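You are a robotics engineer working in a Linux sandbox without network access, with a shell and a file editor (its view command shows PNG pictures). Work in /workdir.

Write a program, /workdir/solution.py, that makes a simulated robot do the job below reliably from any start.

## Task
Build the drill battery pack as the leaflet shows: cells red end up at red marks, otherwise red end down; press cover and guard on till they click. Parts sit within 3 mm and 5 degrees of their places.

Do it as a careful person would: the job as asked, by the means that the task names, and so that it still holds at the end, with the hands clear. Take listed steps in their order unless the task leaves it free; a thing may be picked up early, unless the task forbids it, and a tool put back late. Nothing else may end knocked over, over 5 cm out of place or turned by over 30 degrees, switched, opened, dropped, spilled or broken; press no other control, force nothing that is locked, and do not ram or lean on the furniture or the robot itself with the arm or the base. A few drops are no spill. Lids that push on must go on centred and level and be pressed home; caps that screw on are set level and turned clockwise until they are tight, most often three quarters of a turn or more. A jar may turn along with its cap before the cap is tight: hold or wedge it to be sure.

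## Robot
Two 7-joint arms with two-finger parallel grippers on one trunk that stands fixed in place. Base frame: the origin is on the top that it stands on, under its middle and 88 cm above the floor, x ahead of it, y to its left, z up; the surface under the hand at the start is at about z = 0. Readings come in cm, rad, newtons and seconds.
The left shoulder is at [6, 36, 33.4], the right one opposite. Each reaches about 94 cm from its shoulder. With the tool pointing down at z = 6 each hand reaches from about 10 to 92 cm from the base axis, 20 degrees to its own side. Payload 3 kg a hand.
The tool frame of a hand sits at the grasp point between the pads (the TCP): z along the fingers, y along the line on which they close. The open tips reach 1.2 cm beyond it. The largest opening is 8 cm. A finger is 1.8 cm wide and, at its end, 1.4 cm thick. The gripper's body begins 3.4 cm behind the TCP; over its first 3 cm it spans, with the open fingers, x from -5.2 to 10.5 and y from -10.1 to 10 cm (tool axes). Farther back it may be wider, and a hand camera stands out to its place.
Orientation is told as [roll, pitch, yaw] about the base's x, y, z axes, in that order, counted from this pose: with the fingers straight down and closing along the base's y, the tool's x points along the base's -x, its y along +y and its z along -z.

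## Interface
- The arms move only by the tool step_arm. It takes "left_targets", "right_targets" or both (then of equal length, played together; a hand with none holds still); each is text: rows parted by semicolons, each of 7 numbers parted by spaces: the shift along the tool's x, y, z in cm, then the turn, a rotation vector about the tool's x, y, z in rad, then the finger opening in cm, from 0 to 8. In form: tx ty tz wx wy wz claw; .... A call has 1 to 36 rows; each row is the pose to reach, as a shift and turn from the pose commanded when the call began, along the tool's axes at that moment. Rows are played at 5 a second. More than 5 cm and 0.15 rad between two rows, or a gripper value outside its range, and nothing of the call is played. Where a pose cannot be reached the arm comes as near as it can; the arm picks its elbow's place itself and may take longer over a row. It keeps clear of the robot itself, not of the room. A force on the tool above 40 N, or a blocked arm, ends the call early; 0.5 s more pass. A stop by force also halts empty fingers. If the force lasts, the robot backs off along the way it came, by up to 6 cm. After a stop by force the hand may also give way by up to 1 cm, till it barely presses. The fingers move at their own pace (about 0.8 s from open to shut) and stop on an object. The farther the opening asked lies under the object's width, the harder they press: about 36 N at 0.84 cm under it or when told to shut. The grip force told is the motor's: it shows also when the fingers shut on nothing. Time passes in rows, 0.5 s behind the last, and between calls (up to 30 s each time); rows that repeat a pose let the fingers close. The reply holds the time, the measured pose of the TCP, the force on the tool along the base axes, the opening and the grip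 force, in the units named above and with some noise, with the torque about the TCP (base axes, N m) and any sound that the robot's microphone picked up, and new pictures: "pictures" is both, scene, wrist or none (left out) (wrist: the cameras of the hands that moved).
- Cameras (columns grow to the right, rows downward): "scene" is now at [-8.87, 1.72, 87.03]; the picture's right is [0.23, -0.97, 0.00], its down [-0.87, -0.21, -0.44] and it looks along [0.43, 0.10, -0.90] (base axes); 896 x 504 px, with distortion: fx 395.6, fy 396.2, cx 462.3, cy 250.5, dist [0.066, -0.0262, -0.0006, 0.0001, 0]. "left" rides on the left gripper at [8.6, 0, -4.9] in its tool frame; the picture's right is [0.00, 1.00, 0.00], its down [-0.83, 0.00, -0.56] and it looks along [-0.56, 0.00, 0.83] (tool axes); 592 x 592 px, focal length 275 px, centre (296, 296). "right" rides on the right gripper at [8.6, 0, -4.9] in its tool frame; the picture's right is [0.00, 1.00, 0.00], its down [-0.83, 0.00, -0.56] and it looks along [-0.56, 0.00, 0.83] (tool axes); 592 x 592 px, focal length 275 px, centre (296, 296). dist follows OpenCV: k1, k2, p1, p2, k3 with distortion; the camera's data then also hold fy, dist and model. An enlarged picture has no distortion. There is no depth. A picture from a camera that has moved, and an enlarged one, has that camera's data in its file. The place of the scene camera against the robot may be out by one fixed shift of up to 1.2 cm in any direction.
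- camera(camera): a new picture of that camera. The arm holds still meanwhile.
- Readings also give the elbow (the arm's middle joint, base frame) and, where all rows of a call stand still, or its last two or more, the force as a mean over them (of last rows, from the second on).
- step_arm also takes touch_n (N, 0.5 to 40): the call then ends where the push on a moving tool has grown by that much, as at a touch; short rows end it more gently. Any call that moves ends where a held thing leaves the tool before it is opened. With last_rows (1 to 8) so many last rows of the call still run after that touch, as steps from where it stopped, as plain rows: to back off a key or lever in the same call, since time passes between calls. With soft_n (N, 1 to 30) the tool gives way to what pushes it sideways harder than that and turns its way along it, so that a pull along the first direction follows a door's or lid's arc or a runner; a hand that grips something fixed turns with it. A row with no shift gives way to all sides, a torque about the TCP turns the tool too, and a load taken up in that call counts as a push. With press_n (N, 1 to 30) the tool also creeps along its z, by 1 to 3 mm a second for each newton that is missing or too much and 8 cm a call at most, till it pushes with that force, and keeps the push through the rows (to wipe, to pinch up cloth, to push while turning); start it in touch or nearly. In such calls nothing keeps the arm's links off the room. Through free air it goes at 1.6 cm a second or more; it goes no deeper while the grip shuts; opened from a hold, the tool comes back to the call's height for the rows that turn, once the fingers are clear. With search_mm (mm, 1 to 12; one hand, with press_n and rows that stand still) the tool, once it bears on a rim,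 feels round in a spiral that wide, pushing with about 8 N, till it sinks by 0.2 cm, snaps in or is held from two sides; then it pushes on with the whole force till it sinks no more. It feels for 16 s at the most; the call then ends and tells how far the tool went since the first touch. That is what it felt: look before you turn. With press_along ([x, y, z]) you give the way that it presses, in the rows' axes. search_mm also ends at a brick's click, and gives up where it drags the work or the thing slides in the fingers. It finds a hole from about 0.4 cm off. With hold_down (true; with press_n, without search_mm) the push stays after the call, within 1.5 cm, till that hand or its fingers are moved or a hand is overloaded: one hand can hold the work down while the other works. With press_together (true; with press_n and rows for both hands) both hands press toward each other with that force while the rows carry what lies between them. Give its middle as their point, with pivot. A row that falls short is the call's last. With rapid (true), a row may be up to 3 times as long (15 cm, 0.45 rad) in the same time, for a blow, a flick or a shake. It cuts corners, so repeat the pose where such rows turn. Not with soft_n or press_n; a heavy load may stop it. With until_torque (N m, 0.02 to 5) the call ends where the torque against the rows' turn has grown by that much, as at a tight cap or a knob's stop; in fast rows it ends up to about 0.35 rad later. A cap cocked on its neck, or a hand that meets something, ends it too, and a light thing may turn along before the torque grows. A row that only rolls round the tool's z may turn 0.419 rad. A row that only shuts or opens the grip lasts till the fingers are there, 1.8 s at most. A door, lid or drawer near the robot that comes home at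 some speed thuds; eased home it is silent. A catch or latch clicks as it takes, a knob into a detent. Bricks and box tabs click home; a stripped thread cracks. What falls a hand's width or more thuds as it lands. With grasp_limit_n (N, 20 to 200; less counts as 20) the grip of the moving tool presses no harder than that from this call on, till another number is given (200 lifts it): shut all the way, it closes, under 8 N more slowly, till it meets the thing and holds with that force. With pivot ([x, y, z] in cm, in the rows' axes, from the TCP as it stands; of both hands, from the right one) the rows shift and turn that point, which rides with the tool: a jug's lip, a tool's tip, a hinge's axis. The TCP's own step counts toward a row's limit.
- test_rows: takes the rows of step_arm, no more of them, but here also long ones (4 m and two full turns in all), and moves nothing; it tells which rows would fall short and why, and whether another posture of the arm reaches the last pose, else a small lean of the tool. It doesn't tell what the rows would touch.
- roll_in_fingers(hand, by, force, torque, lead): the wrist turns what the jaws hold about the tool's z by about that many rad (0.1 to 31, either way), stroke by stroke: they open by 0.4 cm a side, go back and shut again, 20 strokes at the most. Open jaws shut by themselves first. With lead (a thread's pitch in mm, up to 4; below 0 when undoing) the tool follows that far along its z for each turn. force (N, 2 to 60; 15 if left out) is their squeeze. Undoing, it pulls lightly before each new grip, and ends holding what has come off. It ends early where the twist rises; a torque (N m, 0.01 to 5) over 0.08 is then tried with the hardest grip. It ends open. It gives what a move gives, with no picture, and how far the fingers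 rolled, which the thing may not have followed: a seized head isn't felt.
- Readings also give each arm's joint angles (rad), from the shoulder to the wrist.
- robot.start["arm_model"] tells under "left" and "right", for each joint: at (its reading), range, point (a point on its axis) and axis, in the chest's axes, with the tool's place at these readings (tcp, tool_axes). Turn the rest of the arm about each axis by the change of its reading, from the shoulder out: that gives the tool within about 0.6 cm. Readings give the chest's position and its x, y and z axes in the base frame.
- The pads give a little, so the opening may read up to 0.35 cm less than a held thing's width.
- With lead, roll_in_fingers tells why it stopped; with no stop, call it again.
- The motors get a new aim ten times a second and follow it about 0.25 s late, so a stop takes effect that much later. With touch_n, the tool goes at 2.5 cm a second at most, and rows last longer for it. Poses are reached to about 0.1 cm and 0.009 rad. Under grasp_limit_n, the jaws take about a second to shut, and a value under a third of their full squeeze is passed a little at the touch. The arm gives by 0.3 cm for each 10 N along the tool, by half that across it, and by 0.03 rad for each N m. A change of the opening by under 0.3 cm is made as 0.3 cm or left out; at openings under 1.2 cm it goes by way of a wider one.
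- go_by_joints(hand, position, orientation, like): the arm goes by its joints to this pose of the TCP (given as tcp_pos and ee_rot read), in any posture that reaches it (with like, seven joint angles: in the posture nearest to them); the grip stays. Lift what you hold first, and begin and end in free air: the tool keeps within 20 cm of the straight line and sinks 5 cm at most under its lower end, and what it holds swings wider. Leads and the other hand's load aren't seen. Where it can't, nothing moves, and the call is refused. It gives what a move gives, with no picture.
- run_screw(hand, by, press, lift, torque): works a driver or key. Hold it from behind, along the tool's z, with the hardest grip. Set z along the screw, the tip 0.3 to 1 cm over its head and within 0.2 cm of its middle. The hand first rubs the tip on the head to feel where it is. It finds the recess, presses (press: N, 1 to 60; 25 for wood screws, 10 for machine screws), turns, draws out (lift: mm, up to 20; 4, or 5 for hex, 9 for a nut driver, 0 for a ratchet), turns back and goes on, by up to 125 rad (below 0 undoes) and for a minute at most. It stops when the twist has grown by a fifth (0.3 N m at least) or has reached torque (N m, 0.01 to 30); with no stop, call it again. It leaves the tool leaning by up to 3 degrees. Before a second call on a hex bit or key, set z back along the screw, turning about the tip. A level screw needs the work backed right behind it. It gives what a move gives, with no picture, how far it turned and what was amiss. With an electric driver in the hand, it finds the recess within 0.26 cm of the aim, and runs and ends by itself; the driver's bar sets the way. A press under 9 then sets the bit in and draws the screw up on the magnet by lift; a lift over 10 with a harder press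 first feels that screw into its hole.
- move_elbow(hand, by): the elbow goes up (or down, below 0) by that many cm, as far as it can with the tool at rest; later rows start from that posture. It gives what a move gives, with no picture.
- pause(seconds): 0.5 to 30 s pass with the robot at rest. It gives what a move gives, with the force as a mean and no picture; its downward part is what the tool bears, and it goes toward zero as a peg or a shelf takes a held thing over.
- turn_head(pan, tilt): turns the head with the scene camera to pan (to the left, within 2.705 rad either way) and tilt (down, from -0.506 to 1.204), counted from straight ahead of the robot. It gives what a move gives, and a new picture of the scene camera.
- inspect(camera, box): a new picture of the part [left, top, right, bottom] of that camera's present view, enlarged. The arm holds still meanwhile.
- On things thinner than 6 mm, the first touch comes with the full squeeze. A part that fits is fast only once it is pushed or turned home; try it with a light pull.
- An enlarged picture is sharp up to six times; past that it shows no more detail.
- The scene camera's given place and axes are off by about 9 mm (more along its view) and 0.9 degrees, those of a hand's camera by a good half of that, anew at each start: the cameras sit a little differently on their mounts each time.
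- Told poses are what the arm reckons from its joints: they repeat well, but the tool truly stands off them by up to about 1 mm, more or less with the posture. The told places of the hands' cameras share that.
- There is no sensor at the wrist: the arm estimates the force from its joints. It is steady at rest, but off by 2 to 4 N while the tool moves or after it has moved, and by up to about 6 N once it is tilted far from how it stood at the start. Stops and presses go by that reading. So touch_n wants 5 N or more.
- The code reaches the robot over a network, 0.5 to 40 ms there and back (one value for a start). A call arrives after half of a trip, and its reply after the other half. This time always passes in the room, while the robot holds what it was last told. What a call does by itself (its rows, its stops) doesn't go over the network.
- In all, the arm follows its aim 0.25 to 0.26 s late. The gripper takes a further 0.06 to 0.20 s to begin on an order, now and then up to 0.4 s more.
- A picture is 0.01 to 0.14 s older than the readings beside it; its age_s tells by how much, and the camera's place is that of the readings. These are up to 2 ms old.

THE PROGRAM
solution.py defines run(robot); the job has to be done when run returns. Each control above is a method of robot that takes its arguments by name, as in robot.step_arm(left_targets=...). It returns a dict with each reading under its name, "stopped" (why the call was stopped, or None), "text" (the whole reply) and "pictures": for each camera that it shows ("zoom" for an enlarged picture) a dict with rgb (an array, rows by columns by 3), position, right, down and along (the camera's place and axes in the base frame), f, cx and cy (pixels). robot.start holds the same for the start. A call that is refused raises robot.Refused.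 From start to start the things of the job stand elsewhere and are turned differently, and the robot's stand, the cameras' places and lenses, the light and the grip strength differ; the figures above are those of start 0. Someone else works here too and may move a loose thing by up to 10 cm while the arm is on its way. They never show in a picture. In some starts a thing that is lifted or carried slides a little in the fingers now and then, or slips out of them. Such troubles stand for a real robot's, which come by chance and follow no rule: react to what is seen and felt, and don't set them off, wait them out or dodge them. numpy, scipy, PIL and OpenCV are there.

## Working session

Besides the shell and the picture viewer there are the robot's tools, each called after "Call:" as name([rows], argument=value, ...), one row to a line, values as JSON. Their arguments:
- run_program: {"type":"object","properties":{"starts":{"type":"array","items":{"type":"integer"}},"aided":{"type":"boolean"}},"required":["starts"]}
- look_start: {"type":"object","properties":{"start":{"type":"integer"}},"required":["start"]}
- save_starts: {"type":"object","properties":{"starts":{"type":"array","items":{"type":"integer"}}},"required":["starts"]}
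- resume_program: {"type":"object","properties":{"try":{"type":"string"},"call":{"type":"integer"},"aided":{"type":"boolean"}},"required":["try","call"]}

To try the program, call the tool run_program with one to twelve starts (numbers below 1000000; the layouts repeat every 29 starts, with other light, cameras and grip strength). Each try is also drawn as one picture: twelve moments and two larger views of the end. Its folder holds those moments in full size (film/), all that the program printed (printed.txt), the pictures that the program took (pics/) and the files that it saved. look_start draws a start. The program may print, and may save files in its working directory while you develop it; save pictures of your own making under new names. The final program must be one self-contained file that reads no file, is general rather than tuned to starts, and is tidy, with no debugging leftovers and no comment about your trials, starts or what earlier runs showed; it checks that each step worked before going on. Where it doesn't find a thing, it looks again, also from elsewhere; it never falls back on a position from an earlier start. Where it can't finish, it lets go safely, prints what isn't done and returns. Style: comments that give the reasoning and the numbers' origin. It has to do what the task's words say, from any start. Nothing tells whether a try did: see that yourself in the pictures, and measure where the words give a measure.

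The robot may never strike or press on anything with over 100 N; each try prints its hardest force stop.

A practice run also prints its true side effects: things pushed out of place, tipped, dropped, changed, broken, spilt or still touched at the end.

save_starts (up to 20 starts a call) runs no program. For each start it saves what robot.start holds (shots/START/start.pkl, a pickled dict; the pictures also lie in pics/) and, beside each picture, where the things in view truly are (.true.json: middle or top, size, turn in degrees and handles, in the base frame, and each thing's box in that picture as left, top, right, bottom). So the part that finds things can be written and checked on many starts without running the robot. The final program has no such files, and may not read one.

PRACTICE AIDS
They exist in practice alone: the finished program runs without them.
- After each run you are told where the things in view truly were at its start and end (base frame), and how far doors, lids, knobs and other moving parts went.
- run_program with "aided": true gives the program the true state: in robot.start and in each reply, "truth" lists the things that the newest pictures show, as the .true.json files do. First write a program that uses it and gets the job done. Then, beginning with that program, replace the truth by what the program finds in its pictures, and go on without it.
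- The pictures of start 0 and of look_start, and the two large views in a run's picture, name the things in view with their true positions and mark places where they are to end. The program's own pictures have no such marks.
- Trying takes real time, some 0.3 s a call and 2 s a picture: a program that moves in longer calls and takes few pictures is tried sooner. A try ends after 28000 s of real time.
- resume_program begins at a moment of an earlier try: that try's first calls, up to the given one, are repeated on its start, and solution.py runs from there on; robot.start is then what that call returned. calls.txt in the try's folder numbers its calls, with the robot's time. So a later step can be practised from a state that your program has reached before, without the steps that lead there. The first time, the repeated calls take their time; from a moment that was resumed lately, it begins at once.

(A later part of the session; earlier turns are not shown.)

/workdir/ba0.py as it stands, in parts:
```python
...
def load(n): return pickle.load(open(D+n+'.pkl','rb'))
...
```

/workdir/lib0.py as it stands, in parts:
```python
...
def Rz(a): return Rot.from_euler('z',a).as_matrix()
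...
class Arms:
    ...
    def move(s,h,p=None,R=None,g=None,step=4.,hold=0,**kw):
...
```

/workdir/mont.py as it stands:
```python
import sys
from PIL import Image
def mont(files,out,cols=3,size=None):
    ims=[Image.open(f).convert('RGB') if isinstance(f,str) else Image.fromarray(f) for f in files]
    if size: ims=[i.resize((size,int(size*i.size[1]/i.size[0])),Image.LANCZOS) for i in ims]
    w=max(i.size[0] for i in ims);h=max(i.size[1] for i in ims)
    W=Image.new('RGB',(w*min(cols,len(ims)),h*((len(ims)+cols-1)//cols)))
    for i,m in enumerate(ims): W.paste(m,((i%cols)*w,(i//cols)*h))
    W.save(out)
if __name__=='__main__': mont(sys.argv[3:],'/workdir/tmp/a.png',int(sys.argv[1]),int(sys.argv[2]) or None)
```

View /workdir/tmp/a.png

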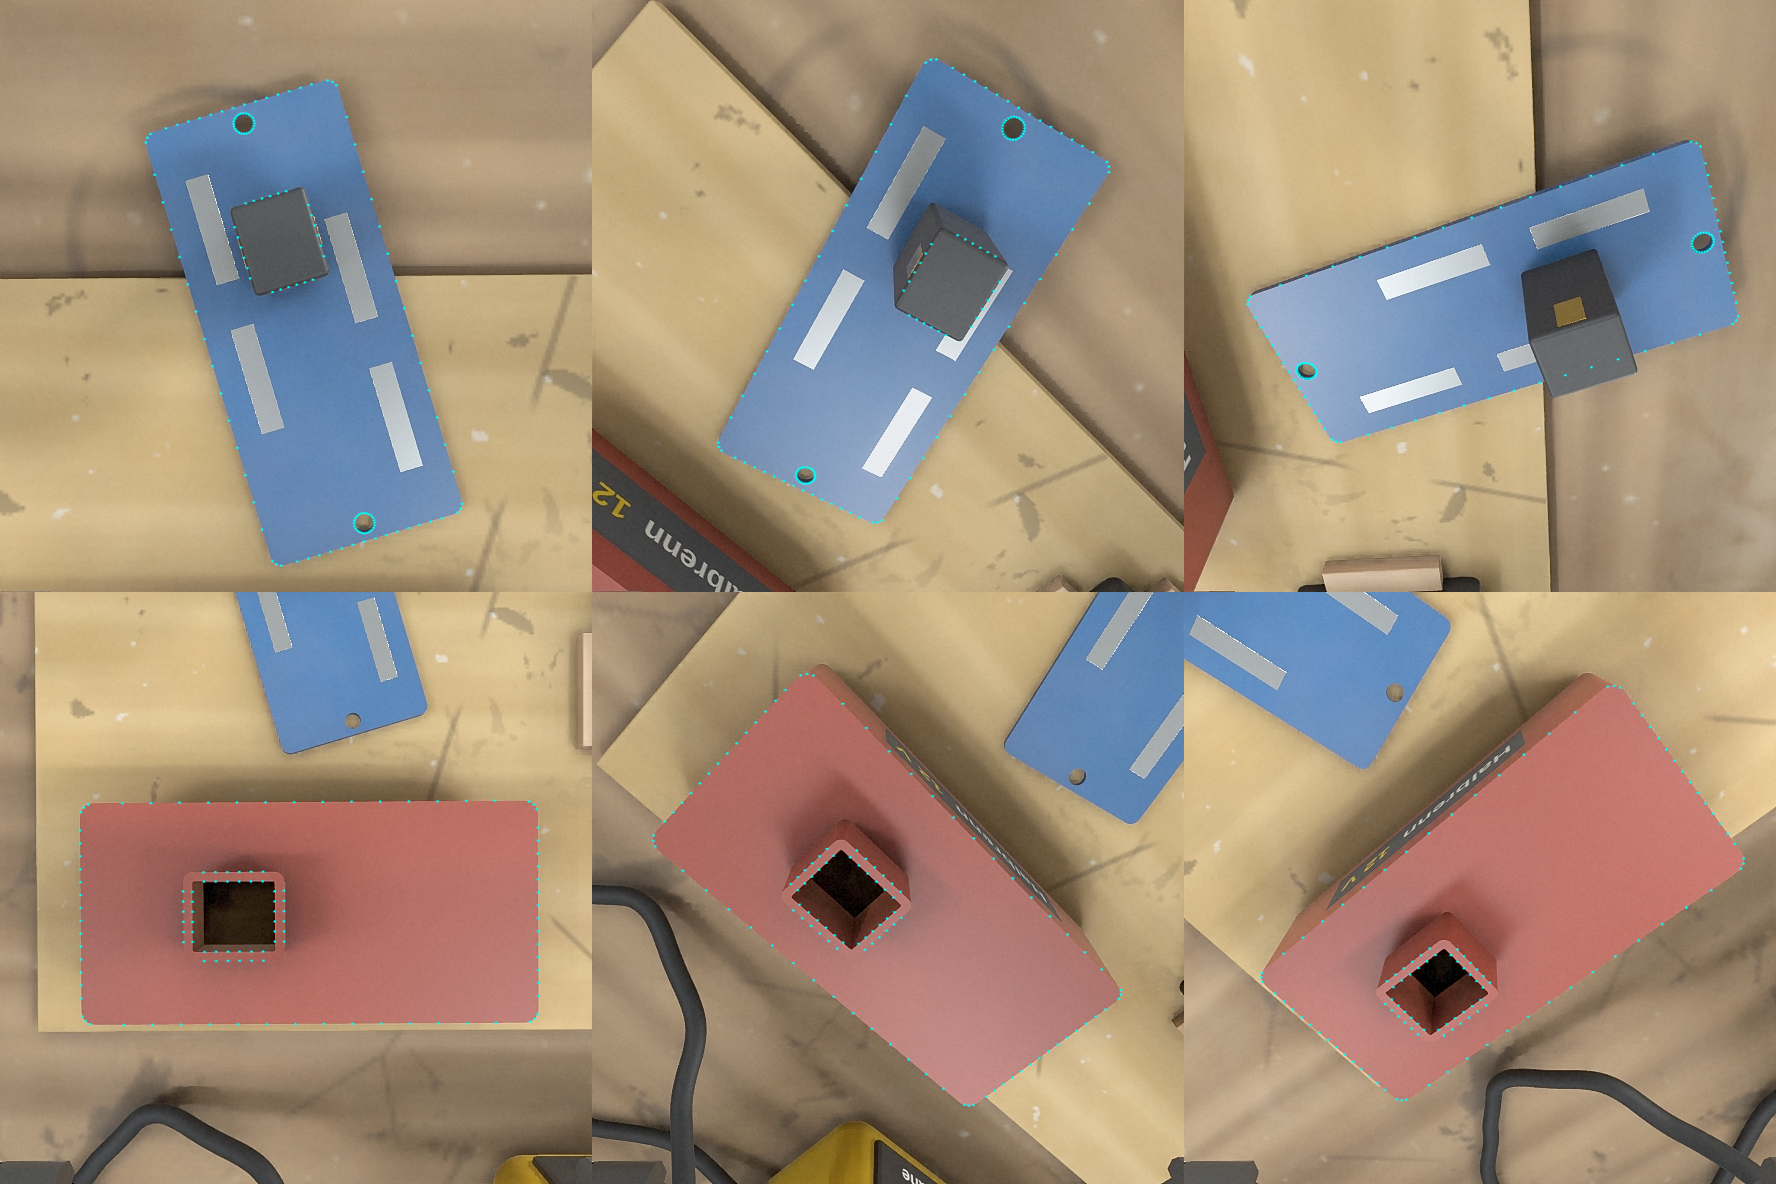

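```bash
cd /workdir
cat > ik0.py <<'EOF'
import pickle,numpy as np
from scipy.spatial.transform import Rotation as Rot
from scipy.optimize import least_squares
np.set_printoptions(precision=2,suppress=True,linewidth=200)
d=pickle.load(open('shots/0/start.pkl','rb'))
R0=np.diag([-1.,1,-1])
def fk(h,q):
    m=d['arm_model'][h]; R=np.eye(3); t=np.array(d['chest position']); pts=[]
    for a,p,ax,qi in zip(m['at'],m['point'],m['axis'],q):
        p=np.array(p); ax=np.array(ax)/np.linalg.norm(ax); pts.append(R@p+t)
        Q=Rot.from_rotvec(ax*(qi-a)).as_matrix(); t=t+R@(p-Q@p); R=R@Q
    return R@m['tcp']+t,R@np.array(m['tool_axes']).T,np.array(pts)
def ik(h,p,R,q0):
    m=d['arm_model'][h]; lo,hi=np.array(m['range']).T
    def f(q):
        a,b,_=fk(h,q); return np.r_[a-p,20*Rot.from_matrix(b@R.T).as_rotvec(),.02*(q-q0)]
    s=least_squares(f,np.clip(q0,lo+.06,hi-.06),bounds=(lo+.05,hi-.05)); return s.x,np.linalg.norm(s.fun[:6])
if __name__=='__main__':
  for r in (30,27,25,23,22,20,15):
    for q0 in ([0,0.3,0,2.7,0,0,0],[1,.5,-1,2.8,-1,.5,0],[-1,.5,1,2.8,1,.5,0],[1.5,-1,-1.5,2.8,-1.3,1.5,0]):
        q,e=ik('left',np.array([6+r,36,4.6]),R0,np.array(q0,float)); print(r,q,round(e,2),fk('left',q)[2][[3,4]].ravel())
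EOF
python3 ik0.py
```

```text
30 [-0.1   0.14  0.03  2.99 -0.25  0.02  0.18] 0.0 [18.48 37.05 63.56 27.34 37.56 25.3 ]
30 [ 0.11  0.14 -0.03  2.99  0.25  0.02 -0.18] 0.0 [18.48 34.93 63.56 27.34 34.44 25.3 ]
30 [-0.1   0.14  0.03  2.99 -0.25  0.02  0.18] 0.0 [18.48 37.05 63.56 27.34 37.56 25.3 ]
30 [ 1.28 -1.24 -1.85  2.85 -1.74  1.17  0.98] 0.0 [ 4.9  67.59 41.64 31.09 43.3  25.3 ]
27 [-0.49  0.14  0.19  2.99 -1.04  0.03  0.75] 0.0 [17.75 40.41 63.55 26.55 41.98 25.3 ]
27 [ 0.49  0.14 -0.2   2.99  1.04  0.03 -0.75] 0.0 [17.75 31.57 63.55 26.55 30.02 25.3 ]
27 [-0.49  0.14  0.2   2.99 -1.04  0.03  0.75] 0.0 [17.75 40.41 63.55 26.55 41.98 25.3 ]
27 [ 1.19 -1.21 -1.87  2.94 -1.79  1.16  0.97] 0.0 [ 1.87 67.18 42.22 28.03 43.26 25.3 ]
25 [-0.83  0.16  0.46  2.99 -1.36  0.07  0.98] 0.0 [16.91 42.54 63.48 26.11 43.31 25.3 ]
25 [ 0.85  0.16 -0.48  2.99  1.36  0.07 -0.98] 0.0 [16.87 29.34 63.47 26.12 28.68 25.3 ]
25 [-0.85  0.16  0.48  2.99 -1.36  0.07  0.98] 0.0 [16.87 42.65 63.47 26.13 43.32 25.3 ]
25 [ 1.15 -1.09 -1.87  2.99 -1.79  1.06  0.98] 0.0 [ 1.31 65.86 45.77 26.11 43.31 25.3 ]
23 [ 0.18  0.17 -0.55  2.99 -1.57 -0.09  1.21] 0.21 [18.88 38.03 63.34 25.7  44.23 25.16]
23 [-0.16  0.17  0.53  2.99  1.57 -0.09 -1.21] 0.21 [18.84 33.86 63.35 25.69 27.77 25.16]
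23 [ 0.15  0.17 -0.52  2.99 -1.57 -0.09  1.21] 0.21 [18.82 38.19 63.35 25.7  44.23 25.16]
23 [ 2.4  -0.16 -2.81  2.99 -1.62  0.05  1.2 ] 0.25 [17.13 42.56 63.39 25.67 44.21 25.09]
22 [ 0.45  0.21 -0.81  2.99 -1.65 -0.15  1.3 ] 0.0 [19.42 36.15 63.17 25.65 44.48 25.3 ]
22 [-0.44  0.2   0.8   2.99  1.65 -0.15 -1.3 ] 0.0 [19.38 35.76 63.19 25.65 27.52 25.3 ]
22 [ 0.44  0.2  -0.8   2.99 -1.65 -0.15  1.3 ] 0.0 [19.38 36.25 63.19 25.65 44.48 25.3 ]
22 [ 2.38 -0.16 -2.81  2.99 -1.74  0.05  1.31] 0.34 [17.09 42.82 63.35 25.5  44.53 25.02]
20 [-0.11  0.15 -0.3   2.99 -1.92 -0.05  1.52] 0.0 [18.03 39.75 63.53 25.52 44.78 25.3 ]
20 [ 0.11  0.15  0.3   2.99  1.92 -0.05 -1.52] 0.0 [18.02 32.23 63.53 25.51 27.22 25.3 ]
20 [-0.11  0.15 -0.3   2.99 -1.92 -0.05  1.52] 0.0 [18.03 39.76 63.53 25.52 44.78 25.3 ]
20 [ 2.36 -0.17 -2.81  2.99 -1.98  0.04  1.53] 0.52 [17.06 43.18 63.28 25.28 44.92 24.91]
15 [-0.27  0.15 -0.12  2.99 -2.42 -0.03  2.03] 0.58 [18.18 40.41 63.38 25.64 44.22 25.  ]
15 [ 0.25  0.14  0.08  2.99  2.54 -0.02 -2.2 ] 0.0 [17.94 32.21 63.56 26.19 28.89 25.3 ]
15 [ 0.25  0.14  0.08  2.99  2.54 -0.02 -2.2 ] 0.0 [17.94 32.21 63.56 26.19 28.89 25.3 ]
15 [ 2.35 -0.19 -2.81  2.99 -2.5   0.02  2.03] 1.19 [17.47 43.73 62.98 25.08 44.93 24.47]
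```

```bash
cd /workdir && cat lib0.py > solution.py; cat >> solution.py <<'EOF'
def rows_to(A,h,pts):
    out=[]
    for p,R in pts:
        out.append([*(A.R[h].T@(np.array(p)-A.p[h])),*Rot.from_matrix(A.R[h].T@R).as_rotvec(),4])
    return ';'.join(' '.join('%.4f'%v for v in x) for x in out)
def run(robot):
    A=Arms(robot)
    A.move('right',[40,-20,35])
    A.move('left',[38,35,25])
    for xy in [(32.3,34.4),(28.6,39.7),(28.3,34),(28.2,46.5),(20.3,30),(22.8,41.4)]:
        for yaw in (0,-1.57,1.57,3.1):
            R=Rz(yaw)@R0
            r=robot.test_rows(left_targets=rows_to(A,'left',[([38,35,20],R),([*xy,14],R),([*xy,4.6],R)]))
            print(xy,yaw,[k for k in r if k not in('text','stopped','pictures')] if yaw==0 and xy[0]>32 else '',r['text'][:420].replace('\n',' | '))
    r=A.move('left',[28.6,39.7,12]); print(r['text'])
    r=A.move('left',[28.6,39.7,8]); print(r['text'])
EOF
```

```text
(no output)
```

Call:
run_program(starts=[28])

```text
start 28: the program ran to its end; ended at 6 s after 28 calls; force stops 0; side effects: none; picture: runs/008_start28/film.png
truly, at the start (base frame, cm): pack cell middle [32.3, 44.8, 3.1], turned -90.0 degrees; pack cell middle [32.3, 39.6, 3.1], turned 90.0 degrees; pack cell middle [32.3, 34.4, 3.1], turned -90.0 degrees; pack cell middle [32.3, 29.2, 3.1], turned -90.0 degrees; pack cell middle [32.3, 24.0, 3.1], turned 90.0 degrees; pack cell middle [38.5, 44.8, 3.1], turned -90.0 degrees; pack cell middle [38.5, 39.6, 3.1], turned -90.0 degrees; pack cell middle [38.5, 34.4, 3.1], turned 90.0 degrees; pack cell middle [38.5, 29.2, 3.1], turned 90.0 degrees; pack cell middle [39.9, 20.9, 3.1], turned -53.0 degrees; link plate middle [18.6, -10.6, 3.0], turned 33.0 degrees; pack cover middle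 [37.4, -9.2, 4.5], turned -90.0 degrees; contact guard middle [20.2, 31.2, 1.5], turned 29.0 degrees; tire inflator air chuck middle [54.0, 2.0, 14.3], turned -90.0 degrees; tire inflator plug middle [69.7, 15.0, 20.0], turned -90.0 degrees; tire inflator middle [53.8, 10.0, 8.2], turned -90.0 degrees
truly, at the end (base frame, cm): pack cell middle [32.3, 44.8, 3.1], turned -90.0 degrees; pack cell middle [32.3, 39.6, 3.1], turned 90.0 degrees; pack cell middle [32.3, 34.4, 3.1], turned -90.0 degrees; pack cell middle [32.3, 29.2, 3.1], turned -90.0 degrees; pack cell middle [32.3, 24.0, 3.1], turned 90.0 degrees; pack cell middle [38.5, 44.8, 3.1], turned -90.0 degrees; pack cell middle [38.5, 39.6, 3.1], turned -90.0 degrees; pack cell middle [38.5, 34.4, 3.1], turned 90.0 degrees; pack cell middle [38.5, 29.2, 3.1], turned 90.0 degrees; pack cell middle [39.9, 20.9, 3.1], turned -53.0 degrees; link plate middle [18.6, -10.6, 3.0], turned 33.0 degrees; pack cover middle [37.4, -9.2, 4.5], turned -90.0 degrees; arbor press lever middle [59.9, -37.3, 35.0], turned to -0.0 degrees (shut 0.0, open 110.0); battery job board middle [31.8, 13.0, 0.8], turned -90.0 degrees; tire inflator pressure dial middle [47.2, 15.5, 6.0], turned to 0.0 degrees (shut 0.0, open 120.0); battery case middle [27.8, 13.0, 3.8], turned -90.0 degrees
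truly, parts that move: hydraulic press ram slides from 0 (shut) to 70 (open) mm: 0 at the start, 0 to 0 on the way, 0 at the end; arbor press lever turns from 0 (shut) to 110 (open) degrees: -0 at the start, -0 to -0 on the way, -0 at the end; tire inflator pressure dial turns from 0 (shut) to 120 (open) degrees: 0 at the start, 0 to 0 on the way, 0 at the end
all short: row 2, 3 (row 2: the arm would meet the robot's body; short by 12.1 cm and 0.0 rad; no clear posture reaches the last pose from here; it does with the tool turned by [0.0, 0.524, 0.0] rad about the base axes)
(22.8, 41.4) 1.57  left hand would fall short: row 2, 3 (row 2: the arm would meet the robot's body; short by 11.2 cm and 0.0 rad; no clear posture reaches the last pose from here; it does with the tool turned by [-0.367, 0.367, 0.0] rad about the base axes)
(22.8, 41.4) 3.1  left hand would fall short: row 1, 2, 3 (row 1: the arm would meet the robot's body; short by 0.4 cm and 0.244 rad; another posture of the arm reaches the last pose)
time: 5.4
left_tcp_pos: [32.46, 37.78, 17.26]
left_ee_rot: [0.0, 0.002, 0.004]
left_contact_force: [-0.7, 0.6, 1.2]
left_torque: [0.02, -0.12, 0.0]
left_opening: 8.01
left_grasp_force: 0.1
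left_joint angles: [-0.922, -1.098, 1.171, 3.032, 1.121, 1.143, -0.805]
left_elbow: [-4.09, 10.19, 50.68]
left hand out of reach, approached as far as the arm can: row 4 (row 4: the arm would meet the robot's body; short by 3.5 cm and 0.0 rad)
right_tcp_pos: [39.99, -19.97, 35.01]
right_ee_rot: [0.002, 0.0, 0.0]
right_contact_force: [-0.4, 0.1, -0.6]
right_torque: [0.19, 0.16, -0.09]
right_opening: 8.01
right_grasp_force: 0.0
right_joint angles: [0.469, -0.552, -0.026, 2.562, -0.014, 1.129, 0.454]
right_elbow: [-2.39, -40.51, 64.61]
left joints allow a turn about the tool's z of: [2.793, 0.0]
chest position: [0.0, -0.01, 33.4]
chest axes: [[1.0, 0.0, 0.0], [0.0, 1.0, 0.0], [0.0, 0.0, 1.0]]
head pan, tilt: [0.229, 1.157]
time: 6.1
left_tcp_pos: [32.47, 37.79, 17.05]
left_ee_rot: [0.0, 0.002, 0.004]
left_contact_force: [0.1, 0.9, 1.6]
left_torque: [-0.01, -0.05, 0.02]
left_opening: 8.01
left_grasp_force: 0.2
left_joint angles: [-0.929, -1.101, 1.185, 3.032, 1.134, 1.147, -0.812]
left_elbow: [-3.9, 9.98, 50.51]
left hand out of reach, approached as far as the arm can: row 1 (row 1: the arm would meet the robot's body; short by 3.7 cm and 0.0 rad)
right_tcp_pos: [39.98, -19.95, 35.01]
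right_ee_rot: [0.002, 0.0, 0.0]
right_contact_force: [-0.3, 0.1, -0.7]
right_torque: [0.18, 0.16, -0.06]
right_opening: 8.01
right_grasp_force: 0.1
right_joint angles: [0.469, -0.552, -0.026, 2.562, -0.014, 1.129, 0.454]
right_elbow: [-2.39, -40.51, 64.61]
left joints allow a turn about the tool's z of: [2.793, 0.0]
chest position: [0.0, -0.01, 33.4]
chest axes: [[1.0, 0.0, 0.0], [0.0, 1.0, 0.0], [0.0, 0.0, 1.0]]
head pan, tilt: [0.229, 1.157]
```

```bash
cd /workdir && head -26 runs/008_start28/printed.txt
```

```text
(32.3, 34.4) 0 ['every row is in reach'] every row is in reach
(32.3, 34.4) -1.57  every row is in reach
(32.3, 34.4) 1.57  every row is in reach
(32.3, 34.4) 3.1  left hand would fall short: row 1, 2, 3 (row 1: the arm would meet the robot's body; short by 0.4 cm and 0.244 rad; another posture of the arm reaches the last pose)
(28.6, 39.7) 0  left hand would fall short: row 2, 3 (row 2: the arm would meet the robot's body; short by 5.0 cm and 0.0 rad; another posture of the arm reaches the last pose)
(28.6, 39.7) -1.57  left hand would fall short: row 2, 3 (row 2: the arm would meet the robot's body; short by 5.8 cm and 0.0 rad; another posture of the arm reaches the last pose)
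(28.6, 39.7) 1.57  left hand would fall short: row 2, 3 (row 2: the arm would meet the robot's body; short by 5.0 cm and 0.0 rad; another posture of the arm reaches the last pose)
(28.6, 39.7) 3.1  left hand would fall short: row 1, 2, 3 (row 1: the arm would meet the robot's body; short by 0.4 cm and 0.244 rad; another posture of the arm reaches the last pose)
(28.3, 34) 0  left hand would fall short: row 2, 3 (row 2: the arm would meet the robot's body; short by 5.0 cm and 0.0 rad; another posture of the arm reaches the last pose)
(28.3, 34) -1.57  left hand would fall short: row 2, 3 (row 2: the arm would meet the robot's body; short by 5.0 cm and 0.0 rad; another posture of the arm reaches the last pose)
(28.3, 34) 1.57  left hand would fall short: row 2, 3 (row 2: the arm would meet the robot's body; short by 5.0 cm and 0.0 rad; another posture of the arm reaches the last pose)
(28.3, 34) 3.1  left hand would fall short: row 1, 2, 3 (row 1: the arm would meet the robot's body; short by 0.4 cm and 0.244 rad; another posture of the arm reaches the last pose)
(28.2, 46.5) 0  left hand would fall short: row 2, 3 (row 2: joint 2, 4 at its end (1 is at the shoulder); short by 3.1 cm and 0.0 rad; another posture of the arm reaches the last pose)
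(28.2, 46.5) -1.57  left hand would fall short: row 2, 3 (row 2: joint 2, 4 at its end (1 is at the shoulder); short by 3.1 cm and 0.0 rad; another posture of the arm reaches the last pose)
(28.2, 46.5) 1.57  left hand would fall short: row 2, 3 (row 2: joint 2, 4 at its end (1 is at the shoulder); short by 3.1 cm and 0.0 rad; another posture of the arm reaches the last pose)
(28.2, 46.5) 3.1  left hand would fall short: row 1, 2, 3 (row 1: the arm would meet the robot's body; short by 0.4 cm and 0.244 rad; another posture of the arm reaches the last pose)
(20.3, 30) 0  left hand would fall short: row 2, 3 (row 2: the arm would meet the robot's body; short by 12.9 cm and 0.0 rad; no clear posture reaches the last pose from here)
(20.3, 30) -1.57  left hand would fall short: row 2, 3 (row 2: the arm would meet the robot's body; short by 12.9 cm and 0.0 rad; no clear posture reaches the last pose from here)
(20.3, 30) 1.57  left hand would fall short: row 2, 3 (row 2: the arm would meet the robot's body; short by 12.9 cm and 0.0 rad; no clear posture reaches the last pose from here)
(20.3, 30) 3.1  left hand would fall short: row 1, 2, 3 (row 1: the arm would meet the robot's body; short by 0.4 cm and 0.244 rad; no clear posture reaches the last pose from here; it does with the tool turned by [0.262, -0.017, 0.0] rad about the base axes)
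(22.8, 41.4) 0  left hand would fall short: row 2, 3 (row 2: the arm would meet the robot's body; short by 11.2 cm and 0.0 rad; no clear posture reaches the last pose from here; it does with the tool turned by [-0.524, 0.0, 0.0] rad about the base axes)
(22.8, 41.4) -1.57  left hand would fall short: row 2, 3 (row 2: the arm would meet the robot's body; short by 12.1 cm and 0.0 rad; no clear posture reaches the last pose from here; it does with the tool turned by [0.0, 0.524, 0.0] rad about the base axes)
(22.8, 41.4) 1.57  left hand would fall short: row 2, 3 (row 2: the arm would meet the robot's body; short by 11.2 cm and 0.0 rad; no clear posture reaches the last pose from here; it does with the tool turned by [-0.367, 0.367, 0.0] rad about the base axes)
(22.8, 41.4) 3.1  left hand would fall short: row 1, 2, 3 (row 1: the arm would meet the robot's body; short by 0.4 cm and 0.244 rad; another posture of the arm reaches the last pose)
time: 5.4
left_tcp_pos: [32.46, 37.78, 17.26]
```

```bash
cd /workdir && cat lib0.py > solution.py; cat >> solution.py <<'EOF'
from scipy.optimize import least_squares
np.set_printoptions(precision=3,suppress=True,linewidth=200)
def run(robot):
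    A=Arms(robot); d=robot.start
    def fk(h,q):
        m=d['arm_model'][h]; R=np.eye(3); t=np.array(d['chest position']); pts=[]
        for a,p,ax,qi in zip(m['at'],m['point'],m['axis'],q):
            p=np.array(p); ax=np.array(ax)/np.linalg.norm(ax); pts.append(R@p+t)
            Q=Rot.from_rotvec(ax*(qi-a)).as_matrix(); t=t+R@(p-Q@p); R=R@Q
        return R@m['tcp']+t,R@np.array(m['tool_axes']).T,np.array(pts)
    def ik(h,p,R,q0,q4=2.9):
        m=d['arm_model'][h]; lo,hi=np.array(m['range']).T; hi[3]=q4+.05; q0=np.array(q0,float)
        def f(q):
            a,b,_=fk(h,q); return np.r_[a-p,20*Rot.from_matrix(b@R.T).as_rotvec(),.02*(q-q0),.1*q[2]]
        s=least_squares(f,np.clip(q0,lo+.06,hi-.06),bounds=(lo+.05,hi-.05)); return s.x
    def show(tag,r,h='left'):
        R=Rot.from_euler('xyz',r[h+'_ee_rot']).as_matrix()@R0
        print(tag,r['time'],'err mm',10*(r[h+'_tcp_pos']-A.p[h]),'mrad',1000*Rot.from_matrix(R@A.R[h].T).as_rotvec(),'q',np.array(r[h+'_joint angles']),'F',r[h+'_contact_force'],r[h+'_opening'],r[h+'_grasp_force'],[l for l in r['text'].split('\n') if ': [' not in l and 'opening' not in l and 'grasp_f' not in l and 'time' not in l])
    def goj(p,R,like,h='left',q4=2.9):
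        q=ik(h,np.array(p),R,like,q4); print('like',q)
        try: r=robot.go_by_joints(hand=h,position=list(p),orientation=list(Rot.from_matrix(R@R0.T).as_euler('xyz')),like=list(q))
        except robot.Refused as e: print('refused',e); return
        A.p[h]=np.array(p,float);A.R[h]=R; show('goj',r,h); return r
    A.move('right',[40,-20,35])
    A.move('left',[38,35,25])
    R=Rz(-np.pi/2)@R0
    goj([28.3,34,16],R,[0,0,0,2.9,2,0,0])
    show('down',A.move('left',[28.3,34,7],step=3))
    show('up',A.move('left',[28.3,34,16],step=3))
    show('side',A.move('left',[30,13,16],step=3))
    show('side',A.move('left',[30,13,9],step=3))
    goj([30,13,16],R,[.7,0,0,2.5,0,.7,0])
    show('down',A.move('left',[30,13,9],step=3))
    for k in range(2): show('pause',robot.pause(seconds=1))
    for dp in ([.03,0,0],[.03,0,0],[.03,0,0],[-.05,0,0],[0,.05,0],[0,.05,0],[0,-.1,0],[0,0,-1],[0,0,-1],[0,0,2]):
        show(str(dp),A.move('left',A.p['left']+dp))
    for k in range(3):
        show('far',A.move('left',[35,25,14])); show('back',A.move('left',[30,13,9],hold=3))
    for k in range(2):
        show('far',A.move('left',[30,13,14])); show('back slow',A.move('left',[30,13,9],step=.5))
EOF
```

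```text
(no output)
```

Call:
run_program(starts=[28])

```text
start 28: the program ran to its end; ended at 48 s after 31 calls; force stops 0; side effects: none; picture: runs/009_start28/film.png
truly, at the start (base frame, cm): pack cell middle [32.3, 44.8, 3.1], turned -90.0 degrees; pack cell middle [32.3, 39.6, 3.1], turned 90.0 degrees; pack cell middle [32.3, 34.4, 3.1], turned -90.0 degrees; pack cell middle [32.3, 29.2, 3.1], turned -90.0 degrees; pack cell middle [32.3, 24.0, 3.1], turned 90.0 degrees; pack cell middle [38.5, 44.8, 3.1], turned -90.0 degrees; pack cell middle [38.5, 39.6, 3.1], turned -90.0 degrees; pack cell middle [38.5, 34.4, 3.1], turned 90.0 degrees; pack cell middle [38.5, 29.2, 3.1], turned 90.0 degrees; pack cell middle [39.9, 20.9, 3.1], turned -53.0 degrees; link plate middle [18.6, -10.6, 3.0], turned 33.0 degrees; pack cover middle [37.4, -9.2, 4.5], turned -90.0 degrees; contact guard middle [20.2, 31.2, 1.5], turned 29.0 degrees; tire inflator air chuck middle [54.0, 2.0, 14.3], turned -90.0 degrees; tire inflator plug middle [69.7, 15.0, 20.0], turned -90.0 degrees; tire inflator middle [53.8, 10.0, 8.2], turned -90.0 degrees
truly, at the end (base frame, cm): pack cell middle [32.3, 44.8, 3.1], turned -90.0 degrees; pack cell middle [32.3, 39.6, 3.1], turned 90.0 degrees; pack cell middle [32.3, 34.4, 3.1], turned -90.0 degrees; pack cell middle [32.3, 29.2, 3.1], turned -90.0 degrees; pack cell middle [32.3, 24.0, 3.1], turned 90.0 degrees; pack cell middle [38.5, 44.8, 3.1], turned -90.0 degrees; pack cell middle [38.5, 39.6, 3.1], turned -90.0 degrees; pack cell middle [61.6, 45.9, 1.1], turned -157.0 degrees; pack cell middle [38.5, 29.2, 3.1], turned 90.0 degrees; pack cell middle [39.9, 20.9, 3.1], turned -53.0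 degrees; link plate middle [18.6, -10.6, 3.0], turned 33.0 degrees; pack cover middle [37.4, -9.2, 4.5], turned -90.0 degrees; battery case middle [27.8, 13.0, 3.8], turned -90.0 degrees; battery job board middle [31.8, 13.0, 0.8], turned -90.0 degrees; tire inflator pressure dial middle [47.2, 15.5, 6.0], turned to 0.0 degrees (shut 0.0, open 120.0); tire inflator start button middle [47.9, 10.0, 4.8], slid to -0.0 (shut 0.0, open 0.4)
truly, parts that move: hydraulic press ram slides from 0 (shut) to 70 (open) mm: 0 at the start, 0 to 0 on the way, 0 at the end; arbor press lever turns from 0 (shut) to 110 (open) degrees: -0 at the start, -0 to -0 on the way, -0 at the end; tire inflator pressure dial turns from 0 (shut) to 120 (open) degrees: 0 at the start, 0 to 0 on the way, 0 at the end; tire inflator start button slides from 0 (shut) to 4 (open) mm: -0 at the start, -0 to -0 on the way, -0 at the end
1] mrad [-2.004  3.998  1.792] q [ 1.813 -0.042 -1.094  2.927 -0.141  0.237 -0.712] F [-2.7, -0.4, 1.4] 8.01 0.1 []
[0, 0.05, 0] 26.9 err mm [0.2 0.3 0.3] mrad [-2.     4.    -0.208] q [ 1.808 -0.045 -1.094  2.929 -0.154  0.236 -0.705] F [-2.9, -0.2, 2.1] 8.01 0.1 []
[0, 0.05, 0] 27.6 err mm [ 0.1 -0.2  0.3] mrad [-2.004  3.998  1.792] q [ 1.808 -0.045 -1.094  2.929 -0.154  0.236 -0.705] F [-2.8, -0.3, 2.0] 8.01 0.0 []
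[0, -0.1, 0] 28.3 err mm [0.6 0.1 0.1] mrad [-2.004  3.998  1.792] q [ 1.815 -0.042 -1.094  2.927 -0.14   0.237 -0.712] F [-2.9, 0.2, 1.8] 8.01 0.0 []
[0, 0, -1] 29.1 err mm [-0.5  0.5  0.4] mrad [-3.004  4.997  1.789] q [ 1.88   0.047 -1.054  2.922  0.232  0.202 -0.97 ] F [-1.2, -1.8, 1.9] 8.01 0.0 []
[0, 0, -1] 30.0 err mm [ 0.2 -0.1 -0.3] mrad [-2.004  3.998  1.792] q [ 1.827  0.143 -0.902  2.885  0.609  0.202 -1.237] F [-0.2, 0.7, 0.5] 8.01 0.1 []
[0, 0, 2] 31.3 err mm [0.4 0.2 0.2] mrad [-3.004  3.997  1.79 ] q [ 2.47   0.307 -1.473  2.861  0.915  0.394 -1.445] F [-1.1, 1.0, -0.9] 8.01 0.1 []
far 32.6 err mm [-0.1  0.5 -0.2] mrad [-5.003  2.996  1.789] q [ 2.541  0.597 -1.932  2.932  0.969  0.702 -1.866] F [-0.6, -0.2, -1.7] 8.01 0.0 []
back 34.5 err mm [-0.1  0.2  0.5] mrad [-2.002  1.998  1.794] q [ 2.501  0.483 -1.459  2.833  1.131  0.539 -1.581] F [-0.9, -0.3, -0.8] 8.01 0.1 []
far 35.9 err mm [-0.7  0.7  0.1] mrad [-5.     4.001 -0.214] q [ 2.555  0.59  -1.946  2.936  0.956  0.693 -1.857] F [-1.4, -1.3, 1.1] 8.01 0.1 []
back 37.8 err mm [-0.5 -0.5 -0.4] mrad [-1.002  1.999  1.795] q [ 2.492  0.466 -1.452  2.834  1.117  0.522 -1.573] F [-1.6, 0.6, 1.0] 8.01 0.1 []
far 39.1 err mm [ 0.   0.8 -0.1] mrad [-5.004  3.995  1.786] q [ 2.539  0.602 -1.929  2.932  0.974  0.705 -1.869] F [0.2, -0.6, 1.5] 8.01 0.1 []
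back 41.0 err mm [-0.2  0.1  0.4] mrad [-1.001  2.     0.795] q [ 2.501  0.492 -1.457  2.833  1.14   0.546 -1.587] F [-1.5, 0.5, -0.9] 8.01 0.0 []
far 41.9 err mm [-0.4  0.   0.3] mrad [-3.004  1.994  3.793] q [ 2.803  0.628 -1.81   2.859  1.012  0.742 -1.497] F [-0.7, -0.5, -1.4] 8.01 0.1 []
back slow 44.4 err mm [ 0.1 -0.4  0.4] mrad [-2.002  1.998  1.794] q [ 2.496  0.463 -1.459  2.834  1.11   0.522 -1.569] F [0.7, 1.1, 1.3] 8.01 0.1 []
far 45.3 err mm [-0.3  0.3  0.6] mrad [-4.004  1.992  3.792] q [ 2.796  0.644 -1.803  2.857  1.026  0.754 -1.508] F [0.4, 0.6, -0.7] 8.01 0.1 []
back slow 47.9 err mm [ 0.  -0.5  0.2] mrad [-1.002  1.999  1.795] q [ 2.496  0.485 -1.454  2.831  1.133  0.539 -1.583] F [0.5, -1.0, 3.1] 8.01 0.0 []
```

```bash
cd /workdir && head -14 runs/009_start28/printed.txt
```

```text
like [ 1.122 -0.221 -0.94   2.752  2.812 -0.526  2.027]
goj 7.7 err mm [-0.1  0.1 -0.1] mrad [-0.    -2.    -0.204] q [ 1.107 -0.202 -0.901  2.74   2.834 -0.546  2.051] F [-0.7, 0.5, -0.8] 8.01 0.1 []
down 9.8 err mm [0.3 1.  0.7] mrad [-9.     4.001 -0.222] q [ 2.815 -0.197 -2.625  2.731  2.793 -0.257  2.093] F [-2.0, 0.7, 1.1] 8.01 0.1 []
up 11.6 err mm [0.2 0.  0.4] mrad [ 0.     0.    -0.204] q [ 1.136 -0.209 -0.927  2.74   2.819 -0.552  2.07 ] F [-1.5, -1.7, 0.2] 8.01 0.1 []
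side 12.3 err mm [-15.8 198.   -0.1] mrad [ 2.    -0.    -0.204] q [ 1.164 -0.187 -0.913  2.728  2.854 -0.548  2.079] F [-1.2, -0.2, 0.5] 8.01 0.0 ['left hand out of reach, approached as far as the arm can: row 1 (row 1: joint 5, 6, 7 at its end (1 is at the shoulder); short by 1.4 cm and 0.0 rad)']
side 13.9 err mm [-15.6 197.5   0.3] mrad [ 2.007  1.993 -7.202] q [ 2.695 -0.147 -2.45   2.726  2.84  -0.319  2.089] F [-1.6, 0.3, -0.5] 8.01 0.1 []
like [ 1.526 -0.44  -0.909  2.9   -0.62   0.616 -0.377]
goj 19.2 err mm [ 0.5  0.1 -0.3] mrad [-3.     3.    -0.208] q [ 1.485 -0.421 -0.862  2.904 -0.574  0.6   -0.412] F [-0.2, -1.3, 1.4] 8.01 0.1 []
down 20.4 err mm [-0.2 -0.1  0.2] mrad [-4.009  4.992  3.786] q [ 1.815 -0.044 -1.094  2.927 -0.143  0.239 -0.709] F [-2.9, -0.5, 2.1] 8.01 0.1 []
pause 21.9 err mm [-0.2 -0.1  0.1] mrad [-2.004  3.998  1.792] q [ 1.812 -0.044 -1.093  2.929 -0.15   0.237 -0.703] F [-2.8, -0.4, 2.0] 8.01 0.1 []
pause 23.4 err mm [-0.2 -0.1  0.2] mrad [-2.004  3.998  1.792] q [ 1.812 -0.044 -1.093  2.929 -0.15   0.237 -0.703] F [-2.8, -0.4, 2.0] 8.01 0.1 []
[0.03, 0, 0] 24.1 err mm [-0.5 -0.2  0.2] mrad [-2.004  3.998  1.792] q [ 1.812 -0.044 -1.093  2.929 -0.15   0.237 -0.703] F [-2.8, -0.4, 1.9] 8.01 0.1 []
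[0.03, 0, 0] 24.8 err mm [ 0.4 -0.1  0.1] mrad [-2.004  3.998  1.792] q [ 1.815 -0.042 -1.096  2.927 -0.141  0.237 -0.712] F [-2.7, -0.4, 1.4] 8.01 0.1 []
[0.03, 0, 0] 25.5 err mm [ 0.1 -0.1  0.1] mrad [-2.004  3.998  1.792] q [ 1.813 -0.042 -1.094  2.927 -0.141  0.237 -0.712] F [-2.7, -0.4, 1.4] 8.01 0.1 []
```

```bash
cd /workdir/runs/009_start28 && ls film; python3 /workdir/mont.py 3 600 $(ls film/*.png | head -6)
```

```text
00_0s.png
01_8s.png
02_14s.png
03_14s.png
04_19s.png
05_25s.png
06_30s.png
07_36s.png
08_41s.png
09_41s.png
10_48s.png
11_48s.png
```

View /workdir/tmp/a.png

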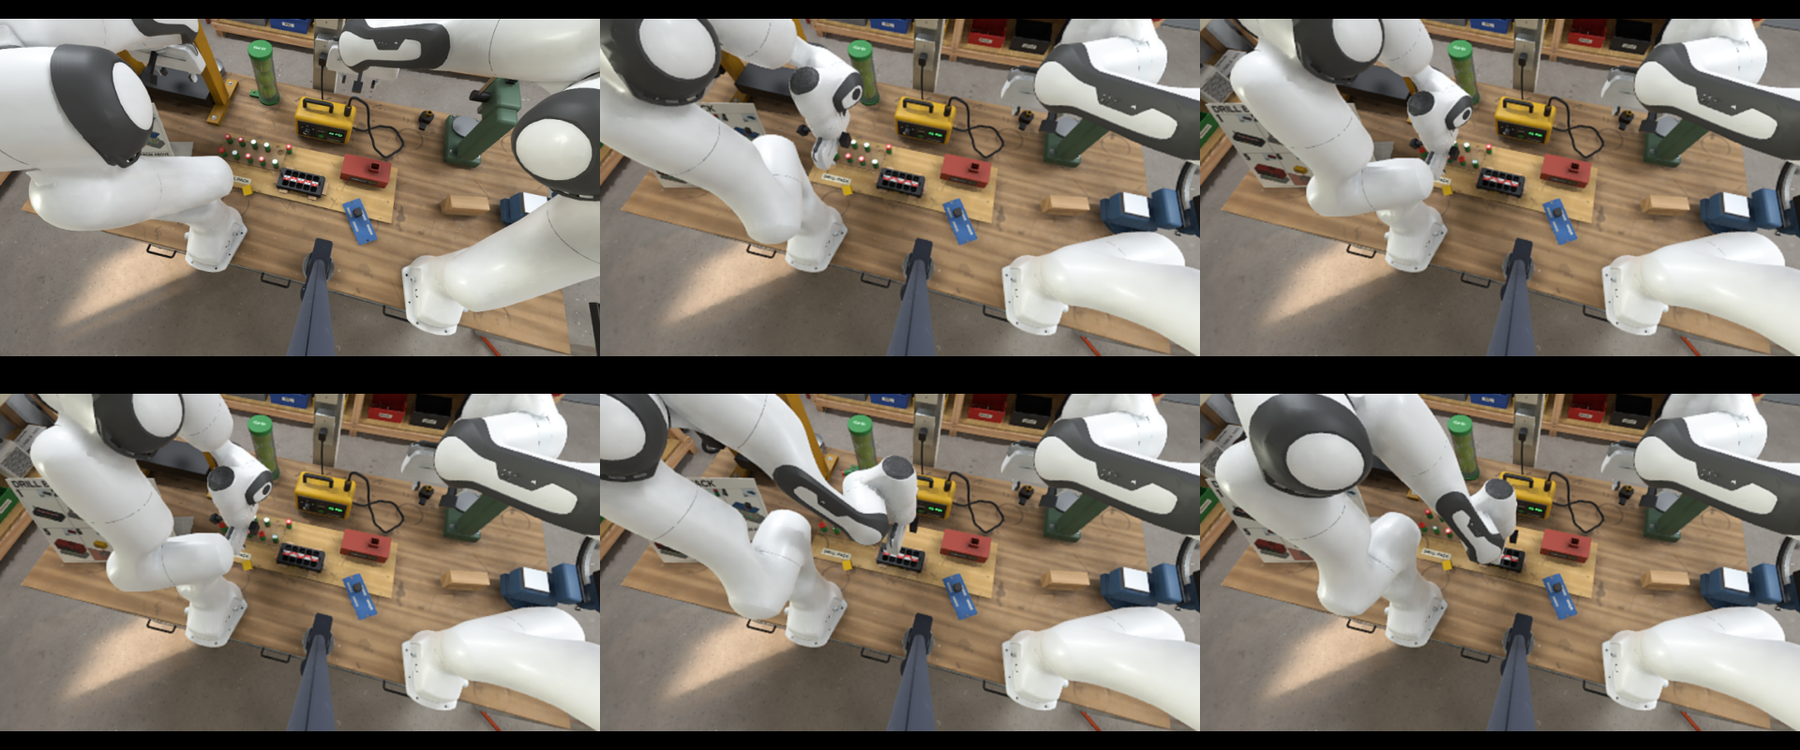

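```bash
cd /workdir/runs/009_start28 && python3 -c "
import sys,glob; sys.path.insert(0,'/workdir')
from mont import mont
from PIL import Image; import numpy as np
fs=sorted(glob.glob('film/*.png')); print(Image.open(fs[0]).size)
mont([np.array(Image.open(fs[i]).convert('RGB').crop((190,70,350,210)).resize((480,420),Image.LANCZOS)) for i in (0,1,2,4,5,7,8,11)],'/workdir/tmp/a.png',4)"
```

```text
(640, 400)
```

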